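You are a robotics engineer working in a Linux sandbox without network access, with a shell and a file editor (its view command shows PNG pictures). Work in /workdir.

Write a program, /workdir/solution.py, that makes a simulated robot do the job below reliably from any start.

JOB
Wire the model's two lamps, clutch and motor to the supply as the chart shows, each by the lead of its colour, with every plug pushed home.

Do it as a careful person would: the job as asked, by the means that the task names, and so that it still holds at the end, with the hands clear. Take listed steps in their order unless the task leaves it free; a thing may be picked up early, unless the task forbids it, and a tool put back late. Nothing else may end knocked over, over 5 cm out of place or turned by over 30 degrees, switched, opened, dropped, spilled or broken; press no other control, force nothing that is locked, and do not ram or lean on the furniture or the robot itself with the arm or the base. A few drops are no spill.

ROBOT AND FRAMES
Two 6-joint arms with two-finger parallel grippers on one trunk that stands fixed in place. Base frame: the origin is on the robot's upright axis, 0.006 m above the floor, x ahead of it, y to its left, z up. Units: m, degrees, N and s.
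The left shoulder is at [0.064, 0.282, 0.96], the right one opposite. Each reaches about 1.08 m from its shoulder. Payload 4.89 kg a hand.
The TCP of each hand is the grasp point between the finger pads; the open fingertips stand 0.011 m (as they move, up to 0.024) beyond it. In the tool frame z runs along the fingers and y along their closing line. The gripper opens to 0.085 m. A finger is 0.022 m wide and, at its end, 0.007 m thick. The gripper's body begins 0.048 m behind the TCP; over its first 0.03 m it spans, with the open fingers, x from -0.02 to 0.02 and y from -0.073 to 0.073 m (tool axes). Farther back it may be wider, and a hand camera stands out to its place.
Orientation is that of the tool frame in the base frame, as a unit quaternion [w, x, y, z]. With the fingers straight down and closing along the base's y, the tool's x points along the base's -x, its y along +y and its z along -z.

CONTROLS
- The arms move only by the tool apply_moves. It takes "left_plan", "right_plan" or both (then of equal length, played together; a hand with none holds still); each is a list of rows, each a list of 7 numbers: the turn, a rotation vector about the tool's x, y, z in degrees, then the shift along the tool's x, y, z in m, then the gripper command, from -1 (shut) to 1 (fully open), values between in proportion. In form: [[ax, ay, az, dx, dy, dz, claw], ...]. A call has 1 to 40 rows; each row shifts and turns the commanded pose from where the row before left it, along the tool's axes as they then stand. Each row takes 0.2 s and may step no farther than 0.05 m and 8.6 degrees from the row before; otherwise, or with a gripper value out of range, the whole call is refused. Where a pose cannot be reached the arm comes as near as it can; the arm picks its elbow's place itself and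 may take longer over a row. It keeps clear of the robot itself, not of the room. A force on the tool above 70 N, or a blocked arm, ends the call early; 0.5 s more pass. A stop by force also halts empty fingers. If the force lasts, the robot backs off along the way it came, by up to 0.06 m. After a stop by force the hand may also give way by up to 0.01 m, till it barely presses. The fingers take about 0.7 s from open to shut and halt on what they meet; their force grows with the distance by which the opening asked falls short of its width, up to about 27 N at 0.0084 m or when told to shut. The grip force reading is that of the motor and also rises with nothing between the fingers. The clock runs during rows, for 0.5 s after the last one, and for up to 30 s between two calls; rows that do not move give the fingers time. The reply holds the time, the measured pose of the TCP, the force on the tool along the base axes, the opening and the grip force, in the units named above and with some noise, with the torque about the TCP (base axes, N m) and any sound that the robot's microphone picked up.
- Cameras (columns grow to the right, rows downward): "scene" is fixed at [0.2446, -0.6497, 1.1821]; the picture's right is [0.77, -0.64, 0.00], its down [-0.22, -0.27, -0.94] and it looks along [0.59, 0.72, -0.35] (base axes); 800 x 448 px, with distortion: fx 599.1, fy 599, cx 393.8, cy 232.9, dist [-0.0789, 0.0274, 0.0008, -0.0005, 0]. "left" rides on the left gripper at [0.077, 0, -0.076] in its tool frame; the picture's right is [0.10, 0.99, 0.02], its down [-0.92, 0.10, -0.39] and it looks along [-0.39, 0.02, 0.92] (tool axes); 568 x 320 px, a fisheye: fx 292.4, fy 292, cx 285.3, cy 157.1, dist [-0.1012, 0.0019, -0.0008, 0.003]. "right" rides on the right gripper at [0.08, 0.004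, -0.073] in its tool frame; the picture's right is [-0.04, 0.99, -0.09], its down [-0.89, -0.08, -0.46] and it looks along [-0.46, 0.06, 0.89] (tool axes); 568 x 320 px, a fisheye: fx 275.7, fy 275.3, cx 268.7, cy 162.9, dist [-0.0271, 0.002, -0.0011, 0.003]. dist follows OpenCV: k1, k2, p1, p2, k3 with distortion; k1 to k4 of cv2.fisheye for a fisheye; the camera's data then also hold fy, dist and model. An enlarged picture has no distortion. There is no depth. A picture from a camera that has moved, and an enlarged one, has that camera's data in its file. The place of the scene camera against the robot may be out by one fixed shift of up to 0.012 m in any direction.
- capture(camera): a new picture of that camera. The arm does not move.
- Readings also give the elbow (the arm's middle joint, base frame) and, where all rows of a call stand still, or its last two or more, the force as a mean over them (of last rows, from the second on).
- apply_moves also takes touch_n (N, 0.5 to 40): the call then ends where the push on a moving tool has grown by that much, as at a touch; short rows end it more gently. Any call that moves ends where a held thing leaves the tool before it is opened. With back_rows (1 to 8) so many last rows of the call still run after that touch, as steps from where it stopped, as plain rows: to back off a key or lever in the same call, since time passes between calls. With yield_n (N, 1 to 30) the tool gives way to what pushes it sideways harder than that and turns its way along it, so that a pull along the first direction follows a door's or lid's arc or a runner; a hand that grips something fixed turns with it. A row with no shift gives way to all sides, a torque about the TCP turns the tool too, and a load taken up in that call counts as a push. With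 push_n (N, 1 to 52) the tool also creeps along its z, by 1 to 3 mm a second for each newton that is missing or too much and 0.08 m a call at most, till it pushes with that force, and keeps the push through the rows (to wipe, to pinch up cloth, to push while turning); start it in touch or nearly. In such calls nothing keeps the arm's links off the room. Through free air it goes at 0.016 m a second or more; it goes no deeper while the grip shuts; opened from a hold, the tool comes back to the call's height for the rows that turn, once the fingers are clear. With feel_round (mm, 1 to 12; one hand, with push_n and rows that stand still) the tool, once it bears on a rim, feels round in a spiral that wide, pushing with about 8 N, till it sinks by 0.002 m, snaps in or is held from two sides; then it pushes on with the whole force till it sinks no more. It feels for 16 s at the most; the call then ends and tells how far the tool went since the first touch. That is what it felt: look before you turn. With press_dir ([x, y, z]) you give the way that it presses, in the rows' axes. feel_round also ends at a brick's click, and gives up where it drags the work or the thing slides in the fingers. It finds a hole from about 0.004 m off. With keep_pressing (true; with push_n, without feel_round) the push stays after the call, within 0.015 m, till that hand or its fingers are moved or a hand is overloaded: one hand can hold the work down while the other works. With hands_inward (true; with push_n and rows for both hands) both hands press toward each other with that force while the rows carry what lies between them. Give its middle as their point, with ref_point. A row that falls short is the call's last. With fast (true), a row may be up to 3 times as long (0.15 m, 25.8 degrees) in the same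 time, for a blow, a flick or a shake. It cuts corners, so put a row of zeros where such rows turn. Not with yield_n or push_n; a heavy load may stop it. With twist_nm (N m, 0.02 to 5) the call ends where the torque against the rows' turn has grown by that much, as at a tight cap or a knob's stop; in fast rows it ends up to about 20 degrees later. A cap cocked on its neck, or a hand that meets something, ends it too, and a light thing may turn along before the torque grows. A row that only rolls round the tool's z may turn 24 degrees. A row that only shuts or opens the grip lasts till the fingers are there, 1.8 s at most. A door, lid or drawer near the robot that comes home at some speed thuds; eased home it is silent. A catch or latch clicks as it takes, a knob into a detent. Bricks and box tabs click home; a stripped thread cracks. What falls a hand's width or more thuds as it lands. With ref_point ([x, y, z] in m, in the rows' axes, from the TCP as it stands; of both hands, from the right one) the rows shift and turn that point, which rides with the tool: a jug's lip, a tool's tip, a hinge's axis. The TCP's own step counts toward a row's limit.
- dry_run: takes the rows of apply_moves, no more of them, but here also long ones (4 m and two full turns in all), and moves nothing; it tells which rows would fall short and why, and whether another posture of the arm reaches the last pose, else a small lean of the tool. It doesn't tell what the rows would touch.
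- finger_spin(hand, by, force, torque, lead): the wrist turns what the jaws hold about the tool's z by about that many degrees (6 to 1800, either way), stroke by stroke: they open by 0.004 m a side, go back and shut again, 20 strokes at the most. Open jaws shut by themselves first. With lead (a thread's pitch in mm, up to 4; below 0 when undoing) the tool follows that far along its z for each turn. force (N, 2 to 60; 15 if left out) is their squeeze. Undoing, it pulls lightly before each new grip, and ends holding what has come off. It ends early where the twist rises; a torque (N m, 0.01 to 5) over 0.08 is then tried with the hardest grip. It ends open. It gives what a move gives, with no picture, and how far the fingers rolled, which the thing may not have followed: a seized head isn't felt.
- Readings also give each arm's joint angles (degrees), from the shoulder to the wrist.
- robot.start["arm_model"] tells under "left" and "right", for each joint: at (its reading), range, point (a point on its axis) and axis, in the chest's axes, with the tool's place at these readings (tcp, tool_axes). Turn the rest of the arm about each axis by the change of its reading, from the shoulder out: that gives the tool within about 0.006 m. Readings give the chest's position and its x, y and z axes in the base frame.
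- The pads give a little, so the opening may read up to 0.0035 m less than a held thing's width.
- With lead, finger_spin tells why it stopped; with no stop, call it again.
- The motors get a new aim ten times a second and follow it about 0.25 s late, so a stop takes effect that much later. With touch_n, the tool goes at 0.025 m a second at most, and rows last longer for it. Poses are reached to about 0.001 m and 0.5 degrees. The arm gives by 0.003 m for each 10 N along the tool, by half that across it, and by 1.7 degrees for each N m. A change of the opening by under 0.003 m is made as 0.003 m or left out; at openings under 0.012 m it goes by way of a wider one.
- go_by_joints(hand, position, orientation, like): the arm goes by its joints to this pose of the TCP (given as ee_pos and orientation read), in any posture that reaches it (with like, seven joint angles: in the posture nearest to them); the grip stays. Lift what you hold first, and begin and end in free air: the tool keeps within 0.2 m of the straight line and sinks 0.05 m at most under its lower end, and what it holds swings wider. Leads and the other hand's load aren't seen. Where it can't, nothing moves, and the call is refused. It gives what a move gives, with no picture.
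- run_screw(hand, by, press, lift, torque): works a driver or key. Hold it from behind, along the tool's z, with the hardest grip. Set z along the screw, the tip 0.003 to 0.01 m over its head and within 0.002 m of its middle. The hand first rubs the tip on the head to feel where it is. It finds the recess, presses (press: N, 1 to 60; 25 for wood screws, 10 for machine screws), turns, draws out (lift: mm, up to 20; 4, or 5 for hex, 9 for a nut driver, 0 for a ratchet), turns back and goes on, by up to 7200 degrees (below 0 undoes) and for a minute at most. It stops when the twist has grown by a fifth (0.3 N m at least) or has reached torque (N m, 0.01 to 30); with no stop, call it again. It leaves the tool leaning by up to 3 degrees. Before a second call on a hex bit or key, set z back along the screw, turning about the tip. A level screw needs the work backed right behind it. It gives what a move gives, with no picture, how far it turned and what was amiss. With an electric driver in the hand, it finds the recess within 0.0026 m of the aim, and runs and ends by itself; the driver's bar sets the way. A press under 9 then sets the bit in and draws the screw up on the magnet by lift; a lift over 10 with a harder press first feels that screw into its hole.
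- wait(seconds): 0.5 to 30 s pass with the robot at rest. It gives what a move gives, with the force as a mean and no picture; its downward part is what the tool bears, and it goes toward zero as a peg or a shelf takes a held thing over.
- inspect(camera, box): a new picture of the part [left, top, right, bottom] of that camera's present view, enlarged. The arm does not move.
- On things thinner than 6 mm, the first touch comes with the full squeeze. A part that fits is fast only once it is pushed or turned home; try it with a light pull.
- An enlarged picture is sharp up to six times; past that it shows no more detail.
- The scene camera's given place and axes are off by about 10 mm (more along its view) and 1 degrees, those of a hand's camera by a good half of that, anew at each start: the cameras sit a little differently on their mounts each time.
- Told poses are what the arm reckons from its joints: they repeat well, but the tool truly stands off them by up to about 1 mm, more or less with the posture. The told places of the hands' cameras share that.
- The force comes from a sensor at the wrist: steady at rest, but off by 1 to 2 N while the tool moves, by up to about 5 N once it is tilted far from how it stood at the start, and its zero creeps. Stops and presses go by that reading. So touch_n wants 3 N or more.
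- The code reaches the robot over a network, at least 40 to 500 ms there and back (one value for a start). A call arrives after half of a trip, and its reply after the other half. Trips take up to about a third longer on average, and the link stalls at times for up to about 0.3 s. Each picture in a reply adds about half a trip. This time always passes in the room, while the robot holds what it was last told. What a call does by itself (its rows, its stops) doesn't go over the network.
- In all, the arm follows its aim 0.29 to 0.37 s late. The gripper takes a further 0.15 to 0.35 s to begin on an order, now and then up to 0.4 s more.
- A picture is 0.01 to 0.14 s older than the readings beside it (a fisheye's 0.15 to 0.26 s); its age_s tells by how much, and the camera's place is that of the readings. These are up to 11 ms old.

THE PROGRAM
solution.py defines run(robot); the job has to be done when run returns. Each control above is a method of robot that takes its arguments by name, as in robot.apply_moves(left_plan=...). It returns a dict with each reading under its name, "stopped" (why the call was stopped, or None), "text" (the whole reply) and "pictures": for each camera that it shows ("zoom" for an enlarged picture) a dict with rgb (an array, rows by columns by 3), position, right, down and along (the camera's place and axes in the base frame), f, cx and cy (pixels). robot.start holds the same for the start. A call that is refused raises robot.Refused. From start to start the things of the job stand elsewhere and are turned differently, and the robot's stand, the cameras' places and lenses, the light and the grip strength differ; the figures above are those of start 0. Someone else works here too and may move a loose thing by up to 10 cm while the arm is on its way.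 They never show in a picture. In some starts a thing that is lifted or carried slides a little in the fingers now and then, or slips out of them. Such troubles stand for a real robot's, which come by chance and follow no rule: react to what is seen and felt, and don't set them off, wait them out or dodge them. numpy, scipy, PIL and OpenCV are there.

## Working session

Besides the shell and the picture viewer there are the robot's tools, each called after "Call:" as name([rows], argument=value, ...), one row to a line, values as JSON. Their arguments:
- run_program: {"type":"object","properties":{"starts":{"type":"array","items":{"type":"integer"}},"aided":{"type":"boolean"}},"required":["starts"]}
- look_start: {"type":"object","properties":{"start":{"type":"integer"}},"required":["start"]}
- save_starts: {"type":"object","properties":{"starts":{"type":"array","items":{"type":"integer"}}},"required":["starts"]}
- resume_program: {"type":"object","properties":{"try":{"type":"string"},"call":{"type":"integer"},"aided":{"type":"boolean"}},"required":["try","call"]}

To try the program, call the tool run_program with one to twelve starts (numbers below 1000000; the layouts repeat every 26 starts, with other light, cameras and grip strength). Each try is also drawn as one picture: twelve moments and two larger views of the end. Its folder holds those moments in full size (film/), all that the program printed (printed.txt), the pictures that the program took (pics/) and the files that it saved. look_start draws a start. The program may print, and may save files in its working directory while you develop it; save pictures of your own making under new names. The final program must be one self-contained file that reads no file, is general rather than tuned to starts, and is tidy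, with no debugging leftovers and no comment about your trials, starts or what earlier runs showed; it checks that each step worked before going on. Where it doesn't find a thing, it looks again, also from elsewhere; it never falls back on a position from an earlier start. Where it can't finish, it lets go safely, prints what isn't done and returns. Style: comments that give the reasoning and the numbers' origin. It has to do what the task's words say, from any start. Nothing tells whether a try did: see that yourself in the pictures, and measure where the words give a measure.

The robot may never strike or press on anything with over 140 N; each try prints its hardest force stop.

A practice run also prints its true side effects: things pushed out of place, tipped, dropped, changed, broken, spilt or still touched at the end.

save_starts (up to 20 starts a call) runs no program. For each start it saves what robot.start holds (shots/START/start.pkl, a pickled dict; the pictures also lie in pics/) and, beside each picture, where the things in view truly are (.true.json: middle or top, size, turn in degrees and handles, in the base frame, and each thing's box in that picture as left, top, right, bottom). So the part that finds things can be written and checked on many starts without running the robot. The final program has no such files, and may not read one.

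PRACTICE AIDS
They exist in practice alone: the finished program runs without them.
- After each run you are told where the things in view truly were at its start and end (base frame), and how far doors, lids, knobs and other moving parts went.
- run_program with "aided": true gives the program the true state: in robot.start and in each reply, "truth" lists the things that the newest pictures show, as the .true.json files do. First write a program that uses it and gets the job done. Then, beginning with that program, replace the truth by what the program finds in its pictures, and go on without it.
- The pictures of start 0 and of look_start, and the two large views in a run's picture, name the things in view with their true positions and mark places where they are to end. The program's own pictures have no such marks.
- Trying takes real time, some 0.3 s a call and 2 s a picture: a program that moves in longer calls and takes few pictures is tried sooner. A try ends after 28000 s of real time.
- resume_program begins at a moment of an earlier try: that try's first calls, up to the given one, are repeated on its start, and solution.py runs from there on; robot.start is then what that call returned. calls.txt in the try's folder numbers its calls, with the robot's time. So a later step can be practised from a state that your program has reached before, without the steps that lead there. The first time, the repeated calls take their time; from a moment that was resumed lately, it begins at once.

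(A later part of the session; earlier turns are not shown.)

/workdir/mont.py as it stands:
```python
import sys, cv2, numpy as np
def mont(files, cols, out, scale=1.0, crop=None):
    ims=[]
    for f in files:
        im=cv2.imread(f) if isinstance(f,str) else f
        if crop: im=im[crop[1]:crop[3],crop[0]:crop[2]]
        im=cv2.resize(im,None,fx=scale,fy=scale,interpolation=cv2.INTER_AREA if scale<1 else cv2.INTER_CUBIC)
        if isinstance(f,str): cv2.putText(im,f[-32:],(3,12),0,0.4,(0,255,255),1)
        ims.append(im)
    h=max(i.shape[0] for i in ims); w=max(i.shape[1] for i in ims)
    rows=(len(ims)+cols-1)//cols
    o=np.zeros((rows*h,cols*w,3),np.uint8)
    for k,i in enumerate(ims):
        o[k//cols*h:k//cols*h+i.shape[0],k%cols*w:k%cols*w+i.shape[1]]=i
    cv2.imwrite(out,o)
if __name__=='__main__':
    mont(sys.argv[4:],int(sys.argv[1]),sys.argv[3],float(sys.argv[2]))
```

View /workdir/tmp/m1.png

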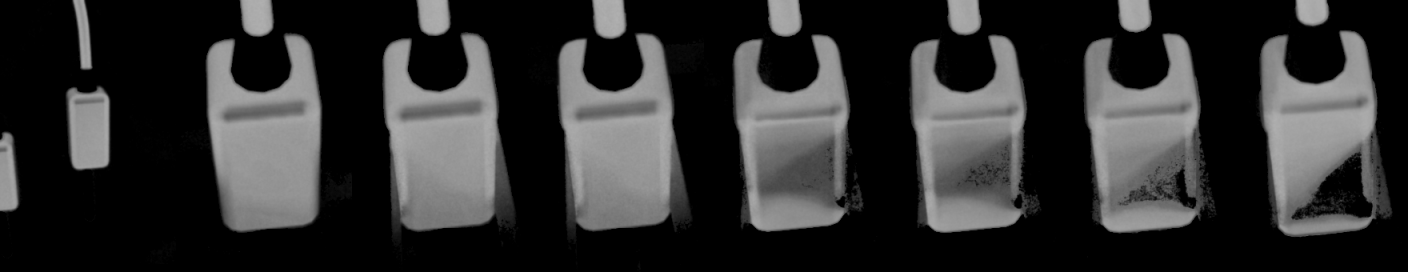

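```bash
cd /workdir && ls && cat build.sh dev.py tail1.py
```

```text
__pycache__
build.sh
dev.py
lib0.py
mont.py
pics
runs
shots
solution.py
src
start0
t1.py
t2.py
t3.py
t4.py
t5.py
t6.py
t7.py
tail1.py
tmp
#!/bin/bash
# usage: build.sh [tail files]
cd /workdir; cat src/p*.py "$@" > solution.py; python3 -m py_compile solution.py
import json,glob,cv2,numpy as np,os
np.set_printoptions(precision=4,suppress=True,linewidth=170)
exec(''.join(open(f).read() for f in sorted(glob.glob('/workdir/src/p*.py'))))
from mont import mont
def loadpic(f):
    d=json.load(open(f[:-4]+'.json')); d={k:np.array(v) if isinstance(v,list) else v for k,v in d.items()}
    d['rgb']=cv2.imread(f)[...,::-1].copy(); return d
import pickle
def run(robot):
    j=Job(robot); j.find_rig(); j.calibrate(); rig=j.rig
    out={'sight':j.sightings,'sockets':rig.sockets,'corr':[a.correction for a in j.arms],'views':[]}
    for a in j.arms[::-1]:
        j.use(a)
        t=rig.point(0.28,0.08*a.side,0.27)
        a.travel(a.viewpoint(t,0.62,rig.yaw-10*a.side,10)); out['views'].append(('chart',a.look(t-UP*0.04,0.36).picture,a.correction))
        t=rig.point(0.0,0.40*a.side,0)
        a.travel(a.viewpoint(t,0.40,rig.yaw,68)); out['views'].append(('over',a.look(t,0.32).picture,a.correction))
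        t=rig.point(0.1,0.30*a.side,0)
        P=a.viewpoint(t,0.30,rig.yaw-40*a.side,60)
        if a.reaches(P): a.travel(P); out['views'].append(('side',a.look(t,0.2).picture,a.correction))
    out['truth']=robot.capture(camera='scene')['truth']
    pickle.dump(out,open('out.pkl','wb'))
```

```bash
cd /workdir && cat src/p1_base.py
```

```text
"""Wire the model's lamps, clutch and motor to the supply as the chart shows.

The hand cameras find the row of sockets, calibrate themselves on it and read the
chart. Each plug is then taken from above, measured in the fingers, lined up with its
socket and pushed until it snaps home. At the end every socket is looked at again.

Lengths are in metres, angles in degrees and forces in newtons.
"""
import itertools
from collections import namedtuple

import cv2
import numpy as np
from scipy import ndimage
from scipy.optimize import least_squares
from scipy.spatial.transform import Rotation

UP = np.array([0.0, 0.0, 1.0])


class Failed(Exception):
    """A step did not work; the caller may try again or give up."""


# ---------------------------------------------------------------- geometry

def unit(v):
    v = np.asarray(v, float)
    return v / np.linalg.norm(v, axis=-1, keepdims=True)


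def wrap(angle):
    return (angle + 180.0) % 360.0 - 180.0


def heading(v):
    return float(np.degrees(np.arctan2(v[1], v[0])))


def frame(yaw, pitch=0.0, roll=0.0):
    """Columns ahead, left and up of a thing that heads to yaw, its nose raised by pitch."""
    return Rotation.from_euler("ZYX", [yaw, -pitch, roll], degrees=True).as_matrix()


def ahead(yaw):
    return frame(yaw)[:, 0]


class Pose(namedtuple("Pose", "p yaw tilt lean", defaults=(0.0,))):
    """A pose of the tool. With all angles zero the fingers point down and the camera
    is on the robot's side; tilt swings the fingertips ahead and lean to the left."""

    @property
    def axes(self):
        return frame(self.yaw, self.tilt, self.lean) @ np.diag([-1.0, 1.0, -1.0])

    def moved(self, shift):
        return self._replace(p=self.p + shift)

    def at_height(self, z):
        return self.moved(UP * (z - self.p[2]))

    def toward(self, other, share):
        return Pose(*(a + (b - a) * share for a, b in zip(self, other)))


class Box(namedtuple("Box", "middle axes half")):
    def distance(self, points):
        """How far points lie outside the box; negative inside."""
        out = np.abs((points - self.middle) @ self.axes) - self.half
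        return np.linalg.norm(np.maximum(out, 0), axis=-1) + np.minimum(out.max(-1), 0)

    def corners(self):
        signs = np.array(list(itertools.product((-1, 1), repeat=3)))
        return self.middle + (signs * self.half) @ self.axes.T

    def hides(self, eye, points):
        """Whether the box cuts the lines of sight from eye to points."""
        start, run = (eye - self.middle) @ self.axes, (points - eye) @ self.axes + 1e-12
        low, high = (-self.half - start) / run, (self.half - start) / run
        enter, leave = np.minimum(low, high).max(-1), np.maximum(low, high).min(-1)
        return (enter < leave) & (enter < 1) & (leave > 0)


class View:
    """An enlarged (pinhole) picture, placed by the told camera pose and a correction
    of the camera's mount (rotation vector and shift, in the camera's own axes)."""

    def __init__(self, picture, correction=np.zeros(6)):
        self.picture = picture
        self.rgb = picture["rgb"]
        self.f = picture["f"]
        self.centre = np.array([picture["cx"], picture["cy"]])
        told = np.column_stack([picture[k] for k in ("right", "down", "along")])
        self.axes = told @ Rotation.from_rotvec(correction[:3]).as_matrix()
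        self.eye = np.asarray(picture["position"]) + told @ correction[3:]

    def project(self, points):
        local = (np.asarray(points) - self.eye) @ self.axes
        return local[..., :2] / np.maximum(local[..., 2:], 1e-3) * self.f + self.centre

    def shows(self, points, margin=0):
        uv = self.project(points)
        size = np.array(self.rgb.shape[1::-1])
        return np.all((uv >= margin) & (uv <= size - 1 - margin), axis=-1)

    def rays(self, uv):
        xy = (np.asarray(uv, float) - self.centre) / self.f
        return unit(np.concatenate([xy, np.ones_like(xy[..., :1])], -1) @ self.axes.T)

    def on_plane(self, uv, point, normal=UP):
        rays = self.rays(uv)
        with np.errstate(divide="ignore", invalid="ignore"):
            return self.eye + rays * ((point - self.eye) @ normal / (rays @ normal))[..., None]

    def sample(self, image, points):
        """The values of a one-channel image of this view at points in space."""
        return lookup(image, self.project(points))


def lookup(image, uv):
    return ndimage.map_coordinates(image, [uv[..., 1], uv[..., 0]], np.float32, order=1)


def disc(radius):
    size = 2 * int(round(radius)) + 1
    return cv2.getStructuringElement(cv2.MORPH_ELLIPSE, (size, size))


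# ---------------------------------------------------------------- one arm

FULL_OPENING = 0.085


def fingertip(opening):
    """How far the fingertips stand beyond the TCP. They swing on a 57 mm link, from the
    given 11 mm when open to 24 mm when nearly shut."""
    return np.sqrt(0.057 ** 2 - (opening / 2 - 0.006) ** 2) - 0.033


class Arm:
    def __init__(self, robot, name):
        self.robot, self.name = robot, name
        self.side = 1 if name == "left" else -1
        self.correction = np.zeros(6)
        self.opening = FULL_OPENING
        self._measure_links(robot.start)
        self._take(robot.start)
        self.lens = robot.start["pictures"][name]
        camera = View(self.lens)
        self.mount_axes = self.axes.T @ camera.axes
        self.mount_place = self.axes.T @ (camera.eye - self.p)

    def _measure_links(self, start):
        model = start["arm_model"][self.name]
        base, shoulder, _, elbow, wrist1, wrist2, _ = np.array(model["point"])
        across, outward, along = (np.array(model["axis"][i]) for i in (1, 5, 6))
        to_tcp = np.array(model["tcp"]) - wrist2
        self.base = base + start["chest position"]
        self.span = sum(np.linalg.norm(np.cross(b - a, across))
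                        for a, b in ((shoulder, elbow), (elbow, wrist1)))
        self.wrist_aside = (wrist2 - base) @ across
        self.wrist_length, self.tool_length = abs(to_tcp @ outward), abs(to_tcp @ along)

    def _take(self, reply):
        w, x, y, z = reply[self.name + "_orientation"]
        self.axes = Rotation.from_quat([x, y, z, w]).as_matrix()
        self.p = np.array(reply[self.name + "_ee_pos"])
        self.force = np.array(reply[self.name + "_contact_force"])
        self.width = reply[self.name + "_width"]

    @property
    def pose(self):
        level = Rotation.from_matrix(self.axes @ np.diag([-1.0, 1.0, -1.0]))
        yaw, pitch, roll = level.as_euler("ZYX", degrees=True)
        return self.unwound(Pose(self.p.copy(), yaw, -pitch, roll))

    def unwound(self, pose):
        """The pose with its yaw counted within half a turn of the arm's own heading,
        so that the way to it does not cross the last joint's stop."""
        own = heading(pose.p - self.base)
        return pose._replace(yaw=own + wrap(pose.yaw - own))

    def reaches(self, pose):
        """Whether the elbow stays bent (8 mm short of the full span is 16 degrees) and
        the last joint 10 degrees short of its stop."""
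        along = pose.axes[:, 2]
        wrist = pose.p - self.tool_length * along - self.base
        swing = heading(wrist) - np.degrees(np.arcsin(
            np.clip(self.wrist_aside / np.hypot(*wrist[:2]), -1, 1)))
        across = ahead(swing + 90)
        forearm_end = wrist - self.wrist_length * unit(np.cross(along, across))
        stretch = np.linalg.norm(np.cross(forearm_end, across))
        return 0.25 < stretch < self.span - 0.008 and abs(wrap(pose.yaw - swing)) < 165

    def play(self, rows, **options):
        """Run rows of (turn, shift) with the present grip."""
        claw = float(np.clip(2 * self.opening / FULL_OPENING - 1, -1, 1))
        self.heard = ""
        for first in range(0, len(rows), 40):
            plan = [[float(x) for x in row] + [claw] for row in rows[first:first + 40]]
            reply = self.robot.apply_moves(**{self.name + "_plan": plan}, **options)
            self._take(reply)
            self.heard += "".join(s for s in reply["text"].splitlines() if "heard" in s)
            if reply["stopped"]:
                return reply["stopped"]
        return None

    def go(self, *poses, step=0.04, **options):
        """Move through the poses in straight lines; returns why it stopped early, if so."""
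        rows, here = [], self.pose
        for goal in map(self.unwound, poses):
            turn = np.abs(np.subtract(goal[1:], here[1:])).sum()
            count = int(max(np.linalg.norm(goal.p - here.p) / step, turn / 8)) + 1
            way = [here.toward(goal, i / count) for i in range(count + 1)]
            for a, b in zip(way, way[1:]):
                spin = Rotation.from_matrix(a.axes.T @ b.axes).as_rotvec(degrees=True)
                rows.append([*spin, *(b.p - a.p) @ a.axes])
            here = goal
        # The arm lags 0.37 s and a picture 0.26 s: one still row more than the call's
        # own 0.5 s lets the next picture show the arm at rest.
        return self.play(rows + [np.zeros(6)], **options)

    def travel(self, *poses, step=0.04):
        """A move through free air, which has to arrive."""
        stopped = self.go(*poses, step=step)
        if np.linalg.norm(self.p - poses[-1].p) > 0.008:
            raise Failed(f"the {self.name} hand did not arrive: {stopped}")

    def grip(self, opening):
        self.opening = opening
        self.play([np.zeros(6)] * 2)

    def viewpoint(self, target, distance, yaw, dip):
        """The pose from which the camera looks at target, dip degrees downward."""
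        sight = self.mount_axes[:, 2]
        pose = Pose(np.zeros(3), yaw, 90 - dip - np.degrees(np.arctan2(-sight[0], sight[2])))
        return pose.moved(target - pose.axes @ (distance * sight + self.mount_place))

    def look(self, target, radius):
        """An enlarged picture of the ball of that radius about target."""
        lens = self.lens
        local = ((target - self.p) @ self.axes - self.mount_place) @ self.mount_axes
        off_axis = np.arctan2(np.hypot(*local[:2]), local[2])
        bent = off_axis * (1 + sum(k * off_axis ** (2 * i + 2) for i, k in enumerate(lens["dist"])))
        size = np.array(lens["rgb"].shape[1::-1])
        middle = [lens["cx"], lens["cy"]] + lens["f"] * bent * unit(local[:2] + 1e-9)
        middle = np.clip(middle, 30, size - 30)
        # The enlargement is always square, so a flat box may ask for more rows than
        # the plain picture has.
        half = np.array([lens["f"] * np.arctan2(radius, np.linalg.norm(local)), 20])
        box = np.r_[np.maximum(middle - half, 0), np.minimum(middle + half, size)]
        reply = self.robot.inspect(camera=self.name, box=[int(round(b)) for b in box])
        return View(reply["pictures"]["zoom"], self.correction)
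```

```bash
cd /workdir && cat src/p2_rig.py src/p6_job.py
```

```text
# ---------------------------------------------------------------- the model

# The sockets' places along the row of boxes, leftward from the supply's middle. These
# and all other sizes are measured on the model at its nominal size; each box and plug
# grows about its own middle with the supply's socket pitch.
SOCKETS = ("roof lamp", "clutch", "supply A", "supply B", "supply C", "supply D",
           "motor", "footlight")
SOCKET_PLACES = np.array([0.2218, 0.1379, 0.0675, 0.0225, -0.0225, -0.0675, -0.1379, -0.2218])
LOADS, TERMINALS = (0, 1, 6, 7), (2, 3, 4, 5)
SOCKET_HEIGHT = 0.029
SOCKET_RADIUS = 0.004
# The row of boxes, then the lamp, clutch, motor and footlights that stand on it, as
# ranges inward, leftward and upward from the foot of the supply's panel.
RIG_PARTS = (((0, 0.073), (-0.263, 0.263), (0, 0.061)),
             ((0.005, 0.07), (0.197, 0.247), (0.06, 0.142)),
             ((0.01, 0.062), (0.112, 0.164), (0.06, 0.11)),
             ((0.012, 0.06), (-0.175, -0.11), (0.06, 0.11)),
             ((0.015, 0.066), (-0.258, -0.186), (0.06, 0.098)))
# A work bench's usual height. It only seeds the search: a wrong value makes the row
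# look larger or smaller, and the calibration then measures the true height.
USUAL_BENCH = 0.74


def dark_dots(view, level):
    """Round dark spots of a socket's size, as points at the given height."""
    grey = cv2.GaussianBlur(view.rgb[..., :2].mean(2).astype(np.float32), (0, 0), 0.7)
    darkness = 1 - grey / np.maximum(cv2.morphologyEx(grey, cv2.MORPH_CLOSE, disc(9)), 40)
    dots = []
    for outline in cv2.findContours((darkness > 0.35).astype(np.uint8), cv2.RETR_LIST,
                                    cv2.CHAIN_APPROX_NONE)[0]:
        middle, radius = cv2.minEnclosingCircle(outline)
        point = view.on_plane(middle, level * UP)
        depth = (point - view.eye) @ view.axes[:, 2]
        area = cv2.contourArea(outline) + len(outline) / 2 + 1
        if (0.1 < depth < 1 and 0.5 < (radius + 0.5) * depth / view.f / SOCKET_RADIUS < 1.5
                and area > 0.55 * np.pi * (radius + 0.5) ** 2):
            dots.append(point)
    return np.reshape(dots, (-1, 3))


def find_socket_row(view):
    """The eight sockets' rough places, if dots in the view match six of them."""
    dots = dark_dots(view, USUAL_BENCH + SOCKET_HEIGHT)
    best, best_score = None, 0
    for a, b in itertools.permutations(dots, 2):
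        if a[1] - b[1] < abs(a[0] - b[0]):
            continue
        for i, j in itertools.combinations(range(8), 2):
            leftward = (a - b) / (SOCKET_PLACES[i] - SOCKET_PLACES[j])
            if j - i < 4 or not 0.8 < np.linalg.norm(leftward) < 1.25:
                continue
            row = a + np.outer(SOCKET_PLACES - SOCKET_PLACES[i], leftward)
            miss = np.linalg.norm(row[:, None] - dots, axis=2).min(1)
            score = np.clip(1 - (miss / 0.008) ** 2, 0, 1).sum()
            if np.sum(miss < 0.006) >= 6 and score > best_score:
                best, best_score = row, score
    return best


def spot_socket(view, guess, inward, reach):
    """The pixel of an empty socket within reach of guess, or None. The panel is
    resampled head-on, so that the socket is a disc of known size."""
    cell = 0.00025
    ticks = np.arange(-reach - 0.008, reach + 0.008, cell)
    grid = guess + ticks[None, :, None] * np.cross(UP, inward) + ticks[:, None, None] * UP
    if not view.shows(grid[::len(ticks) - 1, ::len(ticks) - 1]).all():
        return None
    patch = view.sample(view.rgb[..., :2].mean(2), grid)
    radius = np.hypot(*np.mgrid[-28:29, -28:29]) * cell
    core, ring = radius < 0.0025, (radius > 0.0055) & (radius < 0.0065)
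    # The whole core has to be darker than the whole ring, which no letter is.
    smooth = cv2.GaussianBlur(patch, (0, 0), 2)
    contrast = 1 - ((cv2.dilate(smooth, core.astype(np.uint8)) + 5)
                    / (cv2.erode(smooth, ring.astype(np.uint8)) + 5))[30:-30, 30:-30]
    if contrast.max() < 0.25:
        return None
    row, column = np.add(np.unravel_index(contrast.argmax(), contrast.shape), 30)
    window = np.s_[row - 28:row + 29, column - 28:column + 29]
    weight = np.clip(0.85 - patch[window] / np.median(patch[window][ring]), 0, 0.45) * (radius < 0.0055)
    return view.project(np.tensordot(weight, grid[window]) / weight.sum())


class Rig:
    """The row of boxes, placed by its eight sockets."""

    def __init__(self, sockets):
        self.sockets = sockets
        leftward, self.middle = np.polyfit(SOCKET_PLACES, sockets, 1)
        self.yaw = heading(leftward) - 90
        self.axes = frame(self.yaw)
        self.inward = self.axes[:, 0]
        supply = list(TERMINALS)
        self.scale = np.polyfit(SOCKET_PLACES[supply], sockets[supply] @ self.axes[:, 1], 1)[0]
        self.bench = self.middle[2] - SOCKET_HEIGHT * self.scale

    def regular(self):
        """Where the sockets would be in an exactly straight and level row."""
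        places = SOCKET_PLACES * np.where(np.isin(range(8), TERMINALS), self.scale, 1)
        return self.middle + np.outer(places, self.axes[:, 1])

    def boxes(self):
        return [Box(self.point(*np.mean(part, 1)), self.axes, np.ptp(part, 1) / 2)
                for part in RIG_PARTS]

    def point(self, inward, left, up):
        """A point given from the foot of the supply's panel."""
        return np.r_[self.middle[:2], self.bench] + self.axes @ [inward, left, up]

    def local(self, points):
        return (points - self.point(0, 0, 0)) @ self.axes


def adjust(sightings, sockets):
    """Bundle adjustment: the two cameras' mount corrections and the sockets' places that
    best explain sightings of (camera, picture, sockets, pixels), and the typical miss."""
    def unpack(x):
        return x[:12].reshape(2, 6), x[12:].reshape(8, 3)

    def misses(x):
        corrections, places = unpack(x)
        out = []
        for camera, picture, indices, pixels in sightings:
            view = View(picture, corrections[camera])
            depth = (places[indices] - view.eye) @ view.axes[:, 2:]
            out.append(((view.project(places[indices]) - pixels) * depth / view.f).ravel())
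        return np.concatenate(out)

    def residuals(x):
        # Priors: the mounts are told to about 0.6 degrees and 6 mm; the row is straight.
        corrections, places = unpack(x)
        return np.r_[misses(x) / 0.0003, corrections[:, :3].ravel() / 0.01,
                     corrections[:, 3:].ravel() / 0.006, (places - sockets).ravel() / 0.1,
                     (places - Rig(places).regular()).ravel() / 0.0005]

    fit = least_squares(residuals, np.r_[np.zeros(12), sockets.ravel()],
                        loss="soft_l1", f_scale=2, x_scale=0.01)
    return *unpack(fit.x), np.sqrt(np.mean(misses(fit.x) ** 2))


# ---------------------------------------------------------------- the job

# Calibration views as (place along the row, distance, yaw against the row, dip). They
# differ in all of these, or the mount's shift could not be told from the sockets' places.
CALIBRATION_VIEWS = ((0, 0.45, 0, 35), (0.13, 0.25, 30, 48), (0.13, 0.24, -30, 22),
                     (0, 0.25, -35, 50), (-0.11, 0.3, -25, 30), (0, 0.22, 25, 25))


class Job:
    def __init__(self, robot):
        self.robot = robot
        self.arms = [Arm(robot, "left"), Arm(robot, "right")]
        self.rig = None

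    def park(self, arm):
        """Draw the hand back beside the trunk, out of the other arm's way."""
        rest = Pose(np.array([0.42, 0.52 * arm.side, USUAL_BENCH + 0.3]), 0, 20)
        if np.linalg.norm(arm.p - rest.p) > 0.02:
            arm.travel(arm.pose.at_height(max(arm.p[2], rest.p[2] - 0.08)), rest)

    def find_rig(self):
        for x, y, distance in ((0.85, 0.15, 0.5), (0.85, 0.35, 0.5), (0.8, 0, 0.4),
                               (0.95, 0.2, 0.45), (0.75, 0.25, 0.4)):
            for arm in self.arms:
                target = np.array([x, y * arm.side, USUAL_BENCH + SOCKET_HEIGHT])
                self.use(arm)
                arm.travel(arm.viewpoint(target, distance, 0, 35))
                row = find_socket_row(arm.look(target, 0.75 * distance))
                if row is not None:
                    self.rig = Rig(row)
                    return
        raise Failed("the sockets were not found")

    def use(self, arm):
        for other in self.arms:
            if other is not arm:
                self.park(other)

    def calibrate(self):
        sightings = []
        for camera, arm in enumerate(self.arms):
            self.use(arm)
            for place, distance, yaw, dip in CALIBRATION_VIEWS:
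                rig = self.rig
                target = rig.point(0, place * arm.side, SOCKET_HEIGHT)
                poses = (arm.viewpoint(target, distance + back, rig.yaw + yaw * arm.side, dip)
                         for back in (0, 0.05, 0.1))
                pose = next(filter(arm.reaches, poses), None)
                if pose is None:
                    continue
                arm.travel(pose)
                view = arm.look(target, 0.62 * distance)
                found = [spot_socket(view, socket, rig.inward, 0.016) for socket in rig.sockets]
                indices = [i for i in range(8) if found[i] is not None]
                if len(indices) < 3:
                    continue
                sightings.append((camera, view.picture, indices, np.array([found[i] for i in indices])))
                corrections, sockets, miss = adjust(sightings, rig.sockets)
                self.rig = Rig(sockets)
                for each, correction in zip(self.arms, corrections):
                    each.correction = correction
        self.sightings = sightings
```

```bash
cd /workdir && cat src/p4_plug.py src/p3_chart.py; cat t7.py t4.py
```

```text
# ---------------------------------------------------------------- plugs and cables

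# A plug is a rounded square body with a pin ahead and a black boot behind.
BODY_LENGTH, BODY_WIDTH, BODY_ROUNDING = 0.031, 0.0156, 0.002
PIN_LENGTH, BOOT_LENGTH, CABLE_WIDTH = 0.0294, 0.010, 0.005


class Plug(namedtuple("Plug", "middle axes scale")):
    """The middle of a plug's body, and its axes: along the pin, left and up."""

    @property
    def yaw(self):
        return heading(self.axes[:, 0])

    @property
    def pitch(self):
        return float(np.degrees(np.arcsin(self.axes[2, 0])))

    @property
    def tip(self):
        return self.along(BODY_LENGTH / 2 + PIN_LENGTH)

    def along(self, distance):
        return self.middle + np.multiply.outer(distance, self.axes[:, 0]) * self.scale

    def body(self, grown=0.0):
        half = np.array([BODY_LENGTH, BODY_WIDTH, BODY_WIDTH]) / 2 * self.scale
        return Box(self.middle, self.axes, half + grown)


class Colours:
    """A view's colours, with the cast taken out by the bench's grey."""

    def __init__(self, view, grey):
        self.view = view
        rgb = cv2.GaussianBlur(view.rgb.astype(np.float32), (0, 0), 0.6) / np.float32(grey)
        self.hsv = cv2.cvtColor(rgb, cv2.COLOR_RGB2HSV)
        self.brightness = self.hsv[..., 2]

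    def strength(self, colour):
        """How much of the colour each pixel has; the bench's brightness counts 1."""
        return hue_match(self.hsv, colour) * self.hsv[..., 1] * self.brightness

    def purity(self, colour):
        """Like strength, but hardly changed by shade; the offset quiets dark noise."""
        return self.strength(colour) / (self.brightness + 0.12)


def bench_grey(view, rig):
    """The colour of the bench top before the supply."""
    patch = [rig.point(-i, j, 0) for i in np.linspace(0.03, 0.12, 10)
             for j in np.linspace(-0.15, 0.15, 20)]
    return np.array([np.median(view.sample(view.rgb[..., c], patch)) for c in range(3)])


def outline(view, plug, count=96):
    """Points around the body's silhouette, and their outward normals, in pixels."""
    ball = unit([v for v in itertools.product((-1, -0.4, 0, 0.4, 1), repeat=3) if any(v)])
    skin = plug.body(-BODY_ROUNDING).corners()[:, None] + BODY_ROUNDING * ball
    hull = cv2.convexHull(view.project(skin.reshape(-1, 3)).astype(np.float32))[:, 0]
    hull = np.vstack([hull, hull[:1]])
    run = np.r_[0, np.cumsum(np.linalg.norm(np.diff(hull, axis=0), axis=1))]
    at = np.arange(count) * run[-1] / count
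    points = np.column_stack([np.interp(at, run, hull[:, i]) for i in (0, 1)])
    normals = unit(np.roll(points, -1, 0) - np.roll(points, 1, 0)) @ [[0, -1], [1, 0]]
    return points, normals * np.sign(np.sum(normals * (points - points.mean(0))))


def edge_rays(view, purity, plug, reach):
    """Rays to where the colour ends, within reach of the plug's expected silhouette,
    and the share of the silhouette on which such an edge shows."""
    points, normals = outline(view, plug)
    per_metre = view.f / ((plug.middle - view.eye) @ view.axes[:, 2])
    # The boot and the cable cover a part of the silhouette.
    tail = view.project(plug.along(-BODY_LENGTH / 2 - np.linspace(0, 0.025, 14)))
    free = np.linalg.norm(points[:, None] - tail, axis=2).min(1) > 0.0048 * per_metre
    points, normals = points[free], normals[free]
    blur = max(0.8, 0.00012 * per_metre)
    offsets = np.arange(-1, 1.001, 1 / 40) * (reach * per_metre + 2 * blur)
    profiles = lookup(purity, points[:, None] + offsets[:, None] * normals[:, None])
    sigma = blur / (offsets[1] - offsets[0])
    drops = -ndimage.gaussian_filter1d(profiles, sigma, order=1, mode="nearest") * sigma * 2.5
    best = (drops * (1 - 0.5 * (offsets / offsets[-1]) ** 2)).argmax(1)
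    edges = points + offsets[best, None] * normals
    inside = np.all((edges > 3) & (edges < np.subtract(purity.shape[::-1], 4)), axis=1)
    clear = (drops[np.arange(len(best)), best] > 0.07) & inside
    return view.rays(edges[clear]), clear.mean()


def grazing(view, rays, plug):
    """How far each ray passes outside the body; zero on its true silhouette."""
    depths = np.linalg.norm(plug.middle - view.eye) + np.arange(-0.02, 0.02, 0.0006)
    points = view.eye + depths[:, None, None] * rays
    return plug.body(-BODY_ROUNDING).distance(points).min(0) - BODY_ROUNDING


def fit_plug(view, purity, guess, leeway, reaches=(0.003, 0.0015, 0.0008)):
    """Fit the body to the colour's edges. leeway is how far it may well be from guess:
    along its three axes, then about them. Gives the plug and the share of its silhouette
    that lies on an edge."""
    leeway = np.asarray(leeway, float)

    def placed(x):
        turn = Rotation.from_rotvec(x[3:] * leeway[3:], degrees=True).as_matrix()
        return Plug(guess.middle + guess.axes @ (x[:3] * leeway[:3]), guess.axes @ turn, guess.scale)

    # An edge is good to half a pixel, and the body's shape to 0.1 mm.
    noise = 0.0001 + 0.5 * np.linalg.norm(guess.middle - view.eye) / view.f
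    x = np.zeros(6)
    for reach in reaches:
        rays, share = edge_rays(view, purity, placed(x), reach)
        if len(rays) < 12:
            return guess, 0.0
        x = least_squares(lambda x: np.r_[grazing(view, rays, placed(x)) / noise / 2, x], x,
                          loss="soft_l1", diff_step=1e-3, max_nfev=15).x
    return placed(x), share * np.mean(np.abs(grazing(view, rays, placed(x))) < 3 * noise)


def spot_plugs(colours, colour, middles, scale):
    """Plugs that lie flat with their middles among the given points, best first.

    A plug shows as an evenly coloured top, then a dark gap for the boot, then colour
    again for the cable, with no colour on the pin or on at least one side."""
    view, strength = colours.view, colours.strength(colour)
    top, rear = BODY_WIDTH / 2, -BODY_LENGTH / 2
    middles = middles[view.sample(strength, middles + top * UP) > 0.2]
    probes = {"top": [(x, y, top) for x in (-0.012, -0.004, 0.004, 0.012) for y in (-0.0045, 0.0045)],
              "boot": [(rear - x, 0, 0.003) for x in (0.005, 0.0075)],
              "cable": [(rear - BOOT_LENGTH - 0.006, y, 0) for y in (-0.002, 0, 0.002)],
              "pin": [(-rear + x, 0, 0.002) for x in (0.009, 0.016, 0.023)],
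              "sides": [(x, y, 0) for y in (-0.014, 0.014) for x in (-0.01, 0, 0.01)]}
    options = []
    for yaw in range(0, 360, 8):
        axes = frame(yaw)
        at = {k: middles[:, None] + scale * np.array(v) @ axes.T for k, v in probes.items()}
        seen = {k: view.sample(strength, points) for k, points in at.items()}
        level = seen["top"].mean(1) + 1e-6
        share = {k: np.minimum(v / level[:, None], 1) for k, v in seen.items()}
        sides = share["sides"].reshape(-1, 2, 3).mean(2)
        dimness = (view.sample(colours.brightness, at["boot"]).mean(1)
                   / (view.sample(colours.brightness, at["top"]).mean(1) + 1e-6))
        score = (share["top"].min(1) - share["boot"].mean(1) - 0.7 * dimness
                 + 0.6 * np.minimum(share["cable"].max(1), 0.7) - 0.4 * share["pin"].mean(1)
                 - 0.4 * sides.min(1) - 0.15 * sides.max(1))
        options += [(score[i], Plug(middles[i], axes, scale)) for i in np.flatnonzero(score > 0.1)]
    plugs = []
    for score, plug in sorted(options, key=lambda option: -option[0]):
        if all(other.body(0.004).distance(plug.middle) > 0 for _, other in plugs):
            plugs.append((score, plug))
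    return plugs


# ---------------------------------------------------------------- the chart

# Hues of the leads and of the chart's lines, once the light's cast is taken out.
HUES = {"red": 1, "yellow": 45, "green": 137, "blue": 223}


def hue_match(hsv, colour):
    """1 near the colour's hue, fading to 0. Red and yellow are close, so they get less room."""
    room = 24 if colour in ("red", "yellow") else 40
    return np.clip((room - np.abs(wrap(hsv[..., 0] - HUES[colour]))) / 8, 0, 1)


def read_chart(view, rig):
    """For each colour its (load, terminal), and the pixels of the lines' lower ends.

    A line starts at a terminal above and ends at a load below. Terminals and loads are
    drawn in the model's order, so the ends' ranks from the left tell the wiring. None
    unless both sets of ends form an even row."""
    rgb = cv2.GaussianBlur(view.rgb.astype(np.float32), (0, 0), 0.8)
    paper = cv2.morphologyEx(rgb, cv2.MORPH_CLOSE, disc(8))
    hsv = cv2.cvtColor(rgb / (paper + 1), cv2.COLOR_RGB2HSV)
    pixels = np.stack(np.meshgrid(*map(np.arange, rgb.shape[1::-1])), -1)
    # Heights on a plane about where the chart stands keep the bench's things out.
    places = view.on_plane(pixels, rig.point(0.25, 0, 0), rig.inward)
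    _, left, up = np.moveaxis(rig.local(places), -1, 0)
    sheet = (up > 0.1) & (up < 0.38) & (np.abs(left) < 0.4)
    sheet &= paper.min(2) > 0.65 * np.percentile(paper.min(2)[sheet], 90)
    inked = ndimage.binary_erosion(sheet, iterations=6) & (hsv[..., 1] * hsv[..., 2] > 0.11)
    for box in rig.boxes():
        inked[inked] = ~box.hides(view.eye, places[inked])
    ends = []
    for colour in HUES:
        pieces, _ = ndimage.label(inked & (hue_match(hsv, colour) > 0.5), np.ones((3, 3)))
        line = (pieces > 0) & (np.bincount(pieces.ravel())[pieces] >= 20)
        if not line.any():
            return None
        tips = (line & (up < up[line].min() + 0.007), line & (up > up[line].max() - 0.007))
        ends.append([[left[tip].mean(), up[tip].mean(), *pixels[tip].mean(0)] for tip in tips])
    ranks, rows = [], np.swapaxes(ends, 0, 1)
    for row in rows:
        order = np.argsort(-row[:, 0])
        steps = np.diff(row[order, :2], axis=0)
        if np.abs(steps - steps.mean(0)).max() > 0.3 * abs(steps[:, 0].mean()):
            return None
        ranks.append(np.argsort(order))
    wiring = {c: (LOADS[i], TERMINALS[j]) for c, i, j in zip(HUES, *ranks)}
    return wiring, rows[0][np.argsort(ranks[0]), 2:]


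def triangulate(views, pixels):
    across = [np.eye(3) - np.outer(ray, ray) for ray in map(View.rays, views, pixels)]
    return np.linalg.solve(sum(across), sum(a @ view.eye for a, view in zip(across, views)))


def chart_box(views, lower_ends, rig):
    """The room that the chart's stand takes, from its lines' lower ends in two views."""
    dots = np.array([triangulate(views, pixels) for pixels in zip(*lower_ends)])
    pitch = np.linalg.norm(dots[0] - dots[3]) / 3
    axes = frame(heading(dots[0] - dots[3]) - 90)
    # The stand's half sizes and its middle, in pitches of these ends.
    half = np.array([1.0, 2.15, 1.8]) * pitch
    middle = dots.mean(0) + 0.6 * pitch * axes[:, 0]
    return Box(np.r_[middle[:2], rig.bench + half[2]], axes, half)


from t4 import *
c,S,m=pickle.load(open('tmp/cal0.pkl','rb')); g=Rig(S); o=pickle.load(open('runs/009_start0/out.pkl','rb'))
grey=[bench_grey(View(p,c[1]),g) for cam,p,_,_ in o['sight'] if cam==1]; print(np.array(grey).round(), S[5]); grey=grey[0]
cases=[('004_start0/pics/014',[.893,-.35,.742],-69),('005_start0/pics/009',[.893,-.35,.742],-69),('005_start0/pics/012',[.893,-.35,.742],-69),('005_start0/pics/016',[.892,-.349,.783],-69),('005_start0/pics/024',[.812,.002,.762],0),('006_start0/pics/029',[.823,-.004,.762],0),('006_start0/pics/041',[.845,-.0055,.764],-2),('007_start0/pics/062',[.852,-.006,.763],-1)]
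def run(show):
  tot=0;ims=[]
  for f,cen,yaw in cases:
    v=View(loadpic(f'runs/{f}_zoom.png'),c[1]); C=Colours(v,grey); P=C.purity('green')
    p=Plug(np.array(cen)-ahead(yaw)*0.015,frame(yaw),g.scale)
    q,sh=fit_plug(v,P,p,(0.003,0.003,0.003,1,10,1))
    r,_=edge_rays(v,P,q,0.0008); e=grazing(v,r,q); tot+=np.mean(np.abs(e))
    if show:
        print(f,'%.2f'%sh,((q.along(PIN_LENGTH/2)-cen)*1e3).round(1),'pitch %.1f yaw %.1f'%(q.pitch,q.yaw),'res %.3f'%(np.mean(np.abs(e))*1e3),'tip-socket',((q.tip-S[5])@g.axes*1e3).round(1))
        im=cv2.cvtColor(np.clip(P*350,0,255).astype(np.uint8),cv2.COLOR_GRAY2BGR)
        for u in v.project(r): cv2.circle(im,tuple(u.round().astype(int)),1,(0,0,255),-1)
        u=v.project(q.middle).astype(int); ims.append(im[max(0,u[1]-170):u[1]+170,u[0]-110:u[0]+110])
  if show: mont(ims,8,'tmp/m1.png',0.8)
  return tot/len(cases)*1e3
run(1)
for BODY_LENGTH in (0.029,0.030,0.031,0.032):
  for BODY_ROUNDING in (0.0015,0.002,0.0025,0.003): print(BODY_LENGTH,BODY_ROUNDING,'%.4f'%run(0),end=' | ')
  print()
from dev import *
import pickle
def truth(s):
    T={}
    for k in (s%26,s%26+26):
      for c in ['scene','left','right']:
        if os.path.exists(f'shots/{k}'):
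          for t in json.load(open(f'shots/{k}/pics/000_{c}.true.json'))['things']:
            if 'plug' in t['name']: T[(t['name'],tuple(np.round(t['centre'],2)))]=t
    return list(T.values())
def load(s):
    f=f'tmp/cal{s}.pkl'; o=pickle.load(open(f'runs/009_start{s}/out.pkl','rb'))
    if not os.path.exists(f):
        S=o['sockets'].copy(); S[4]=2*S[3]-S[2]
        sg=[]
        for cam,p,idx,px in o['sight']:
            v=View(p,o['corr'][cam]); ok=np.linalg.norm(v.project(S[idx])-px,axis=1)<8
            sg.append((cam,p,list(np.array(idx)[ok]),px[ok]))
        pickle.dump(adjust(sg,S),open(f,'wb'))
    c,S,m=pickle.load(open(f,'rb'))
    return Rig(S),[(k,View(p,c[int(np.allclose(cc,o['corr'][1]))])) for k,p,cc in o['views']],m
SS=[0,1,2,3,5,7,14,20,22]
def drawbox(im,v,b,col=(0,255,0)):
    c=v.project(b.corners())
    for i in range(8):
        for j in (1,2,4):
            if not i&j: cv2.line(im,tuple(c[i].round().astype(int)),tuple(c[i+j].round().astype(int)),col,1)
if __name__=='__main__':
  st={}
  for s in SS:
    g,vs,m=load(s); T=truth(s)
    print(s,'%.2f'%(m*1e3),'%.3f'%g.scale,T[0]['size'],'%.4f'%g.bench,np.median([t['foot_top_z'][0] for t in T]))
    for k,v in vs:
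        if k=='chart': continue
        wb=np.median(v.rgb[100:350,150:420].reshape(-1,3),0)
        hsv=cv2.cvtColor((v.rgb/wb).astype(np.float32),cv2.COLOR_RGB2HSV)
        for t in T:
            X=np.array(t['centre'])-0.015*ahead(t['yaw']+90)+UP*0.008
            if v.shows(X,5):
                u=v.project(X).round().astype(int); h=hsv[u[1],u[0]].copy(); h[0]=wrap(h[0]-100)+100
                if h[1]>0.3 and not any(b.hides(v.eye,X) for b in g.boxes()): st.setdefault(t['name'],[]).append(h)
        for nm,X in (('wood',g.point(0.012,0.255,0.06)),):
            if v.shows(X,5):
                u=v.project(X).round().astype(int); h=hsv[u[1],u[0]].copy(); h[0]=wrap(h[0]-100)+100; st.setdefault(nm,[]).append(h)
  for k,h in st.items(): print(k,len(h),np.percentile(h,[0,10,50,90,100],axis=0).T.round(2).tolist())
  g,vs,m=load(0); ims=[]
  for k,v in vs:
    if k=='over': continue
    im=v.rgb[...,::-1].copy()
    for b in g.boxes(): drawbox(im,v,b)
    im=im[::-1,::-1]; ims.append(im[300:] if k=='chart' else im[80:348])
  mont(ims,2,'tmp/m1.png',1.2)
```

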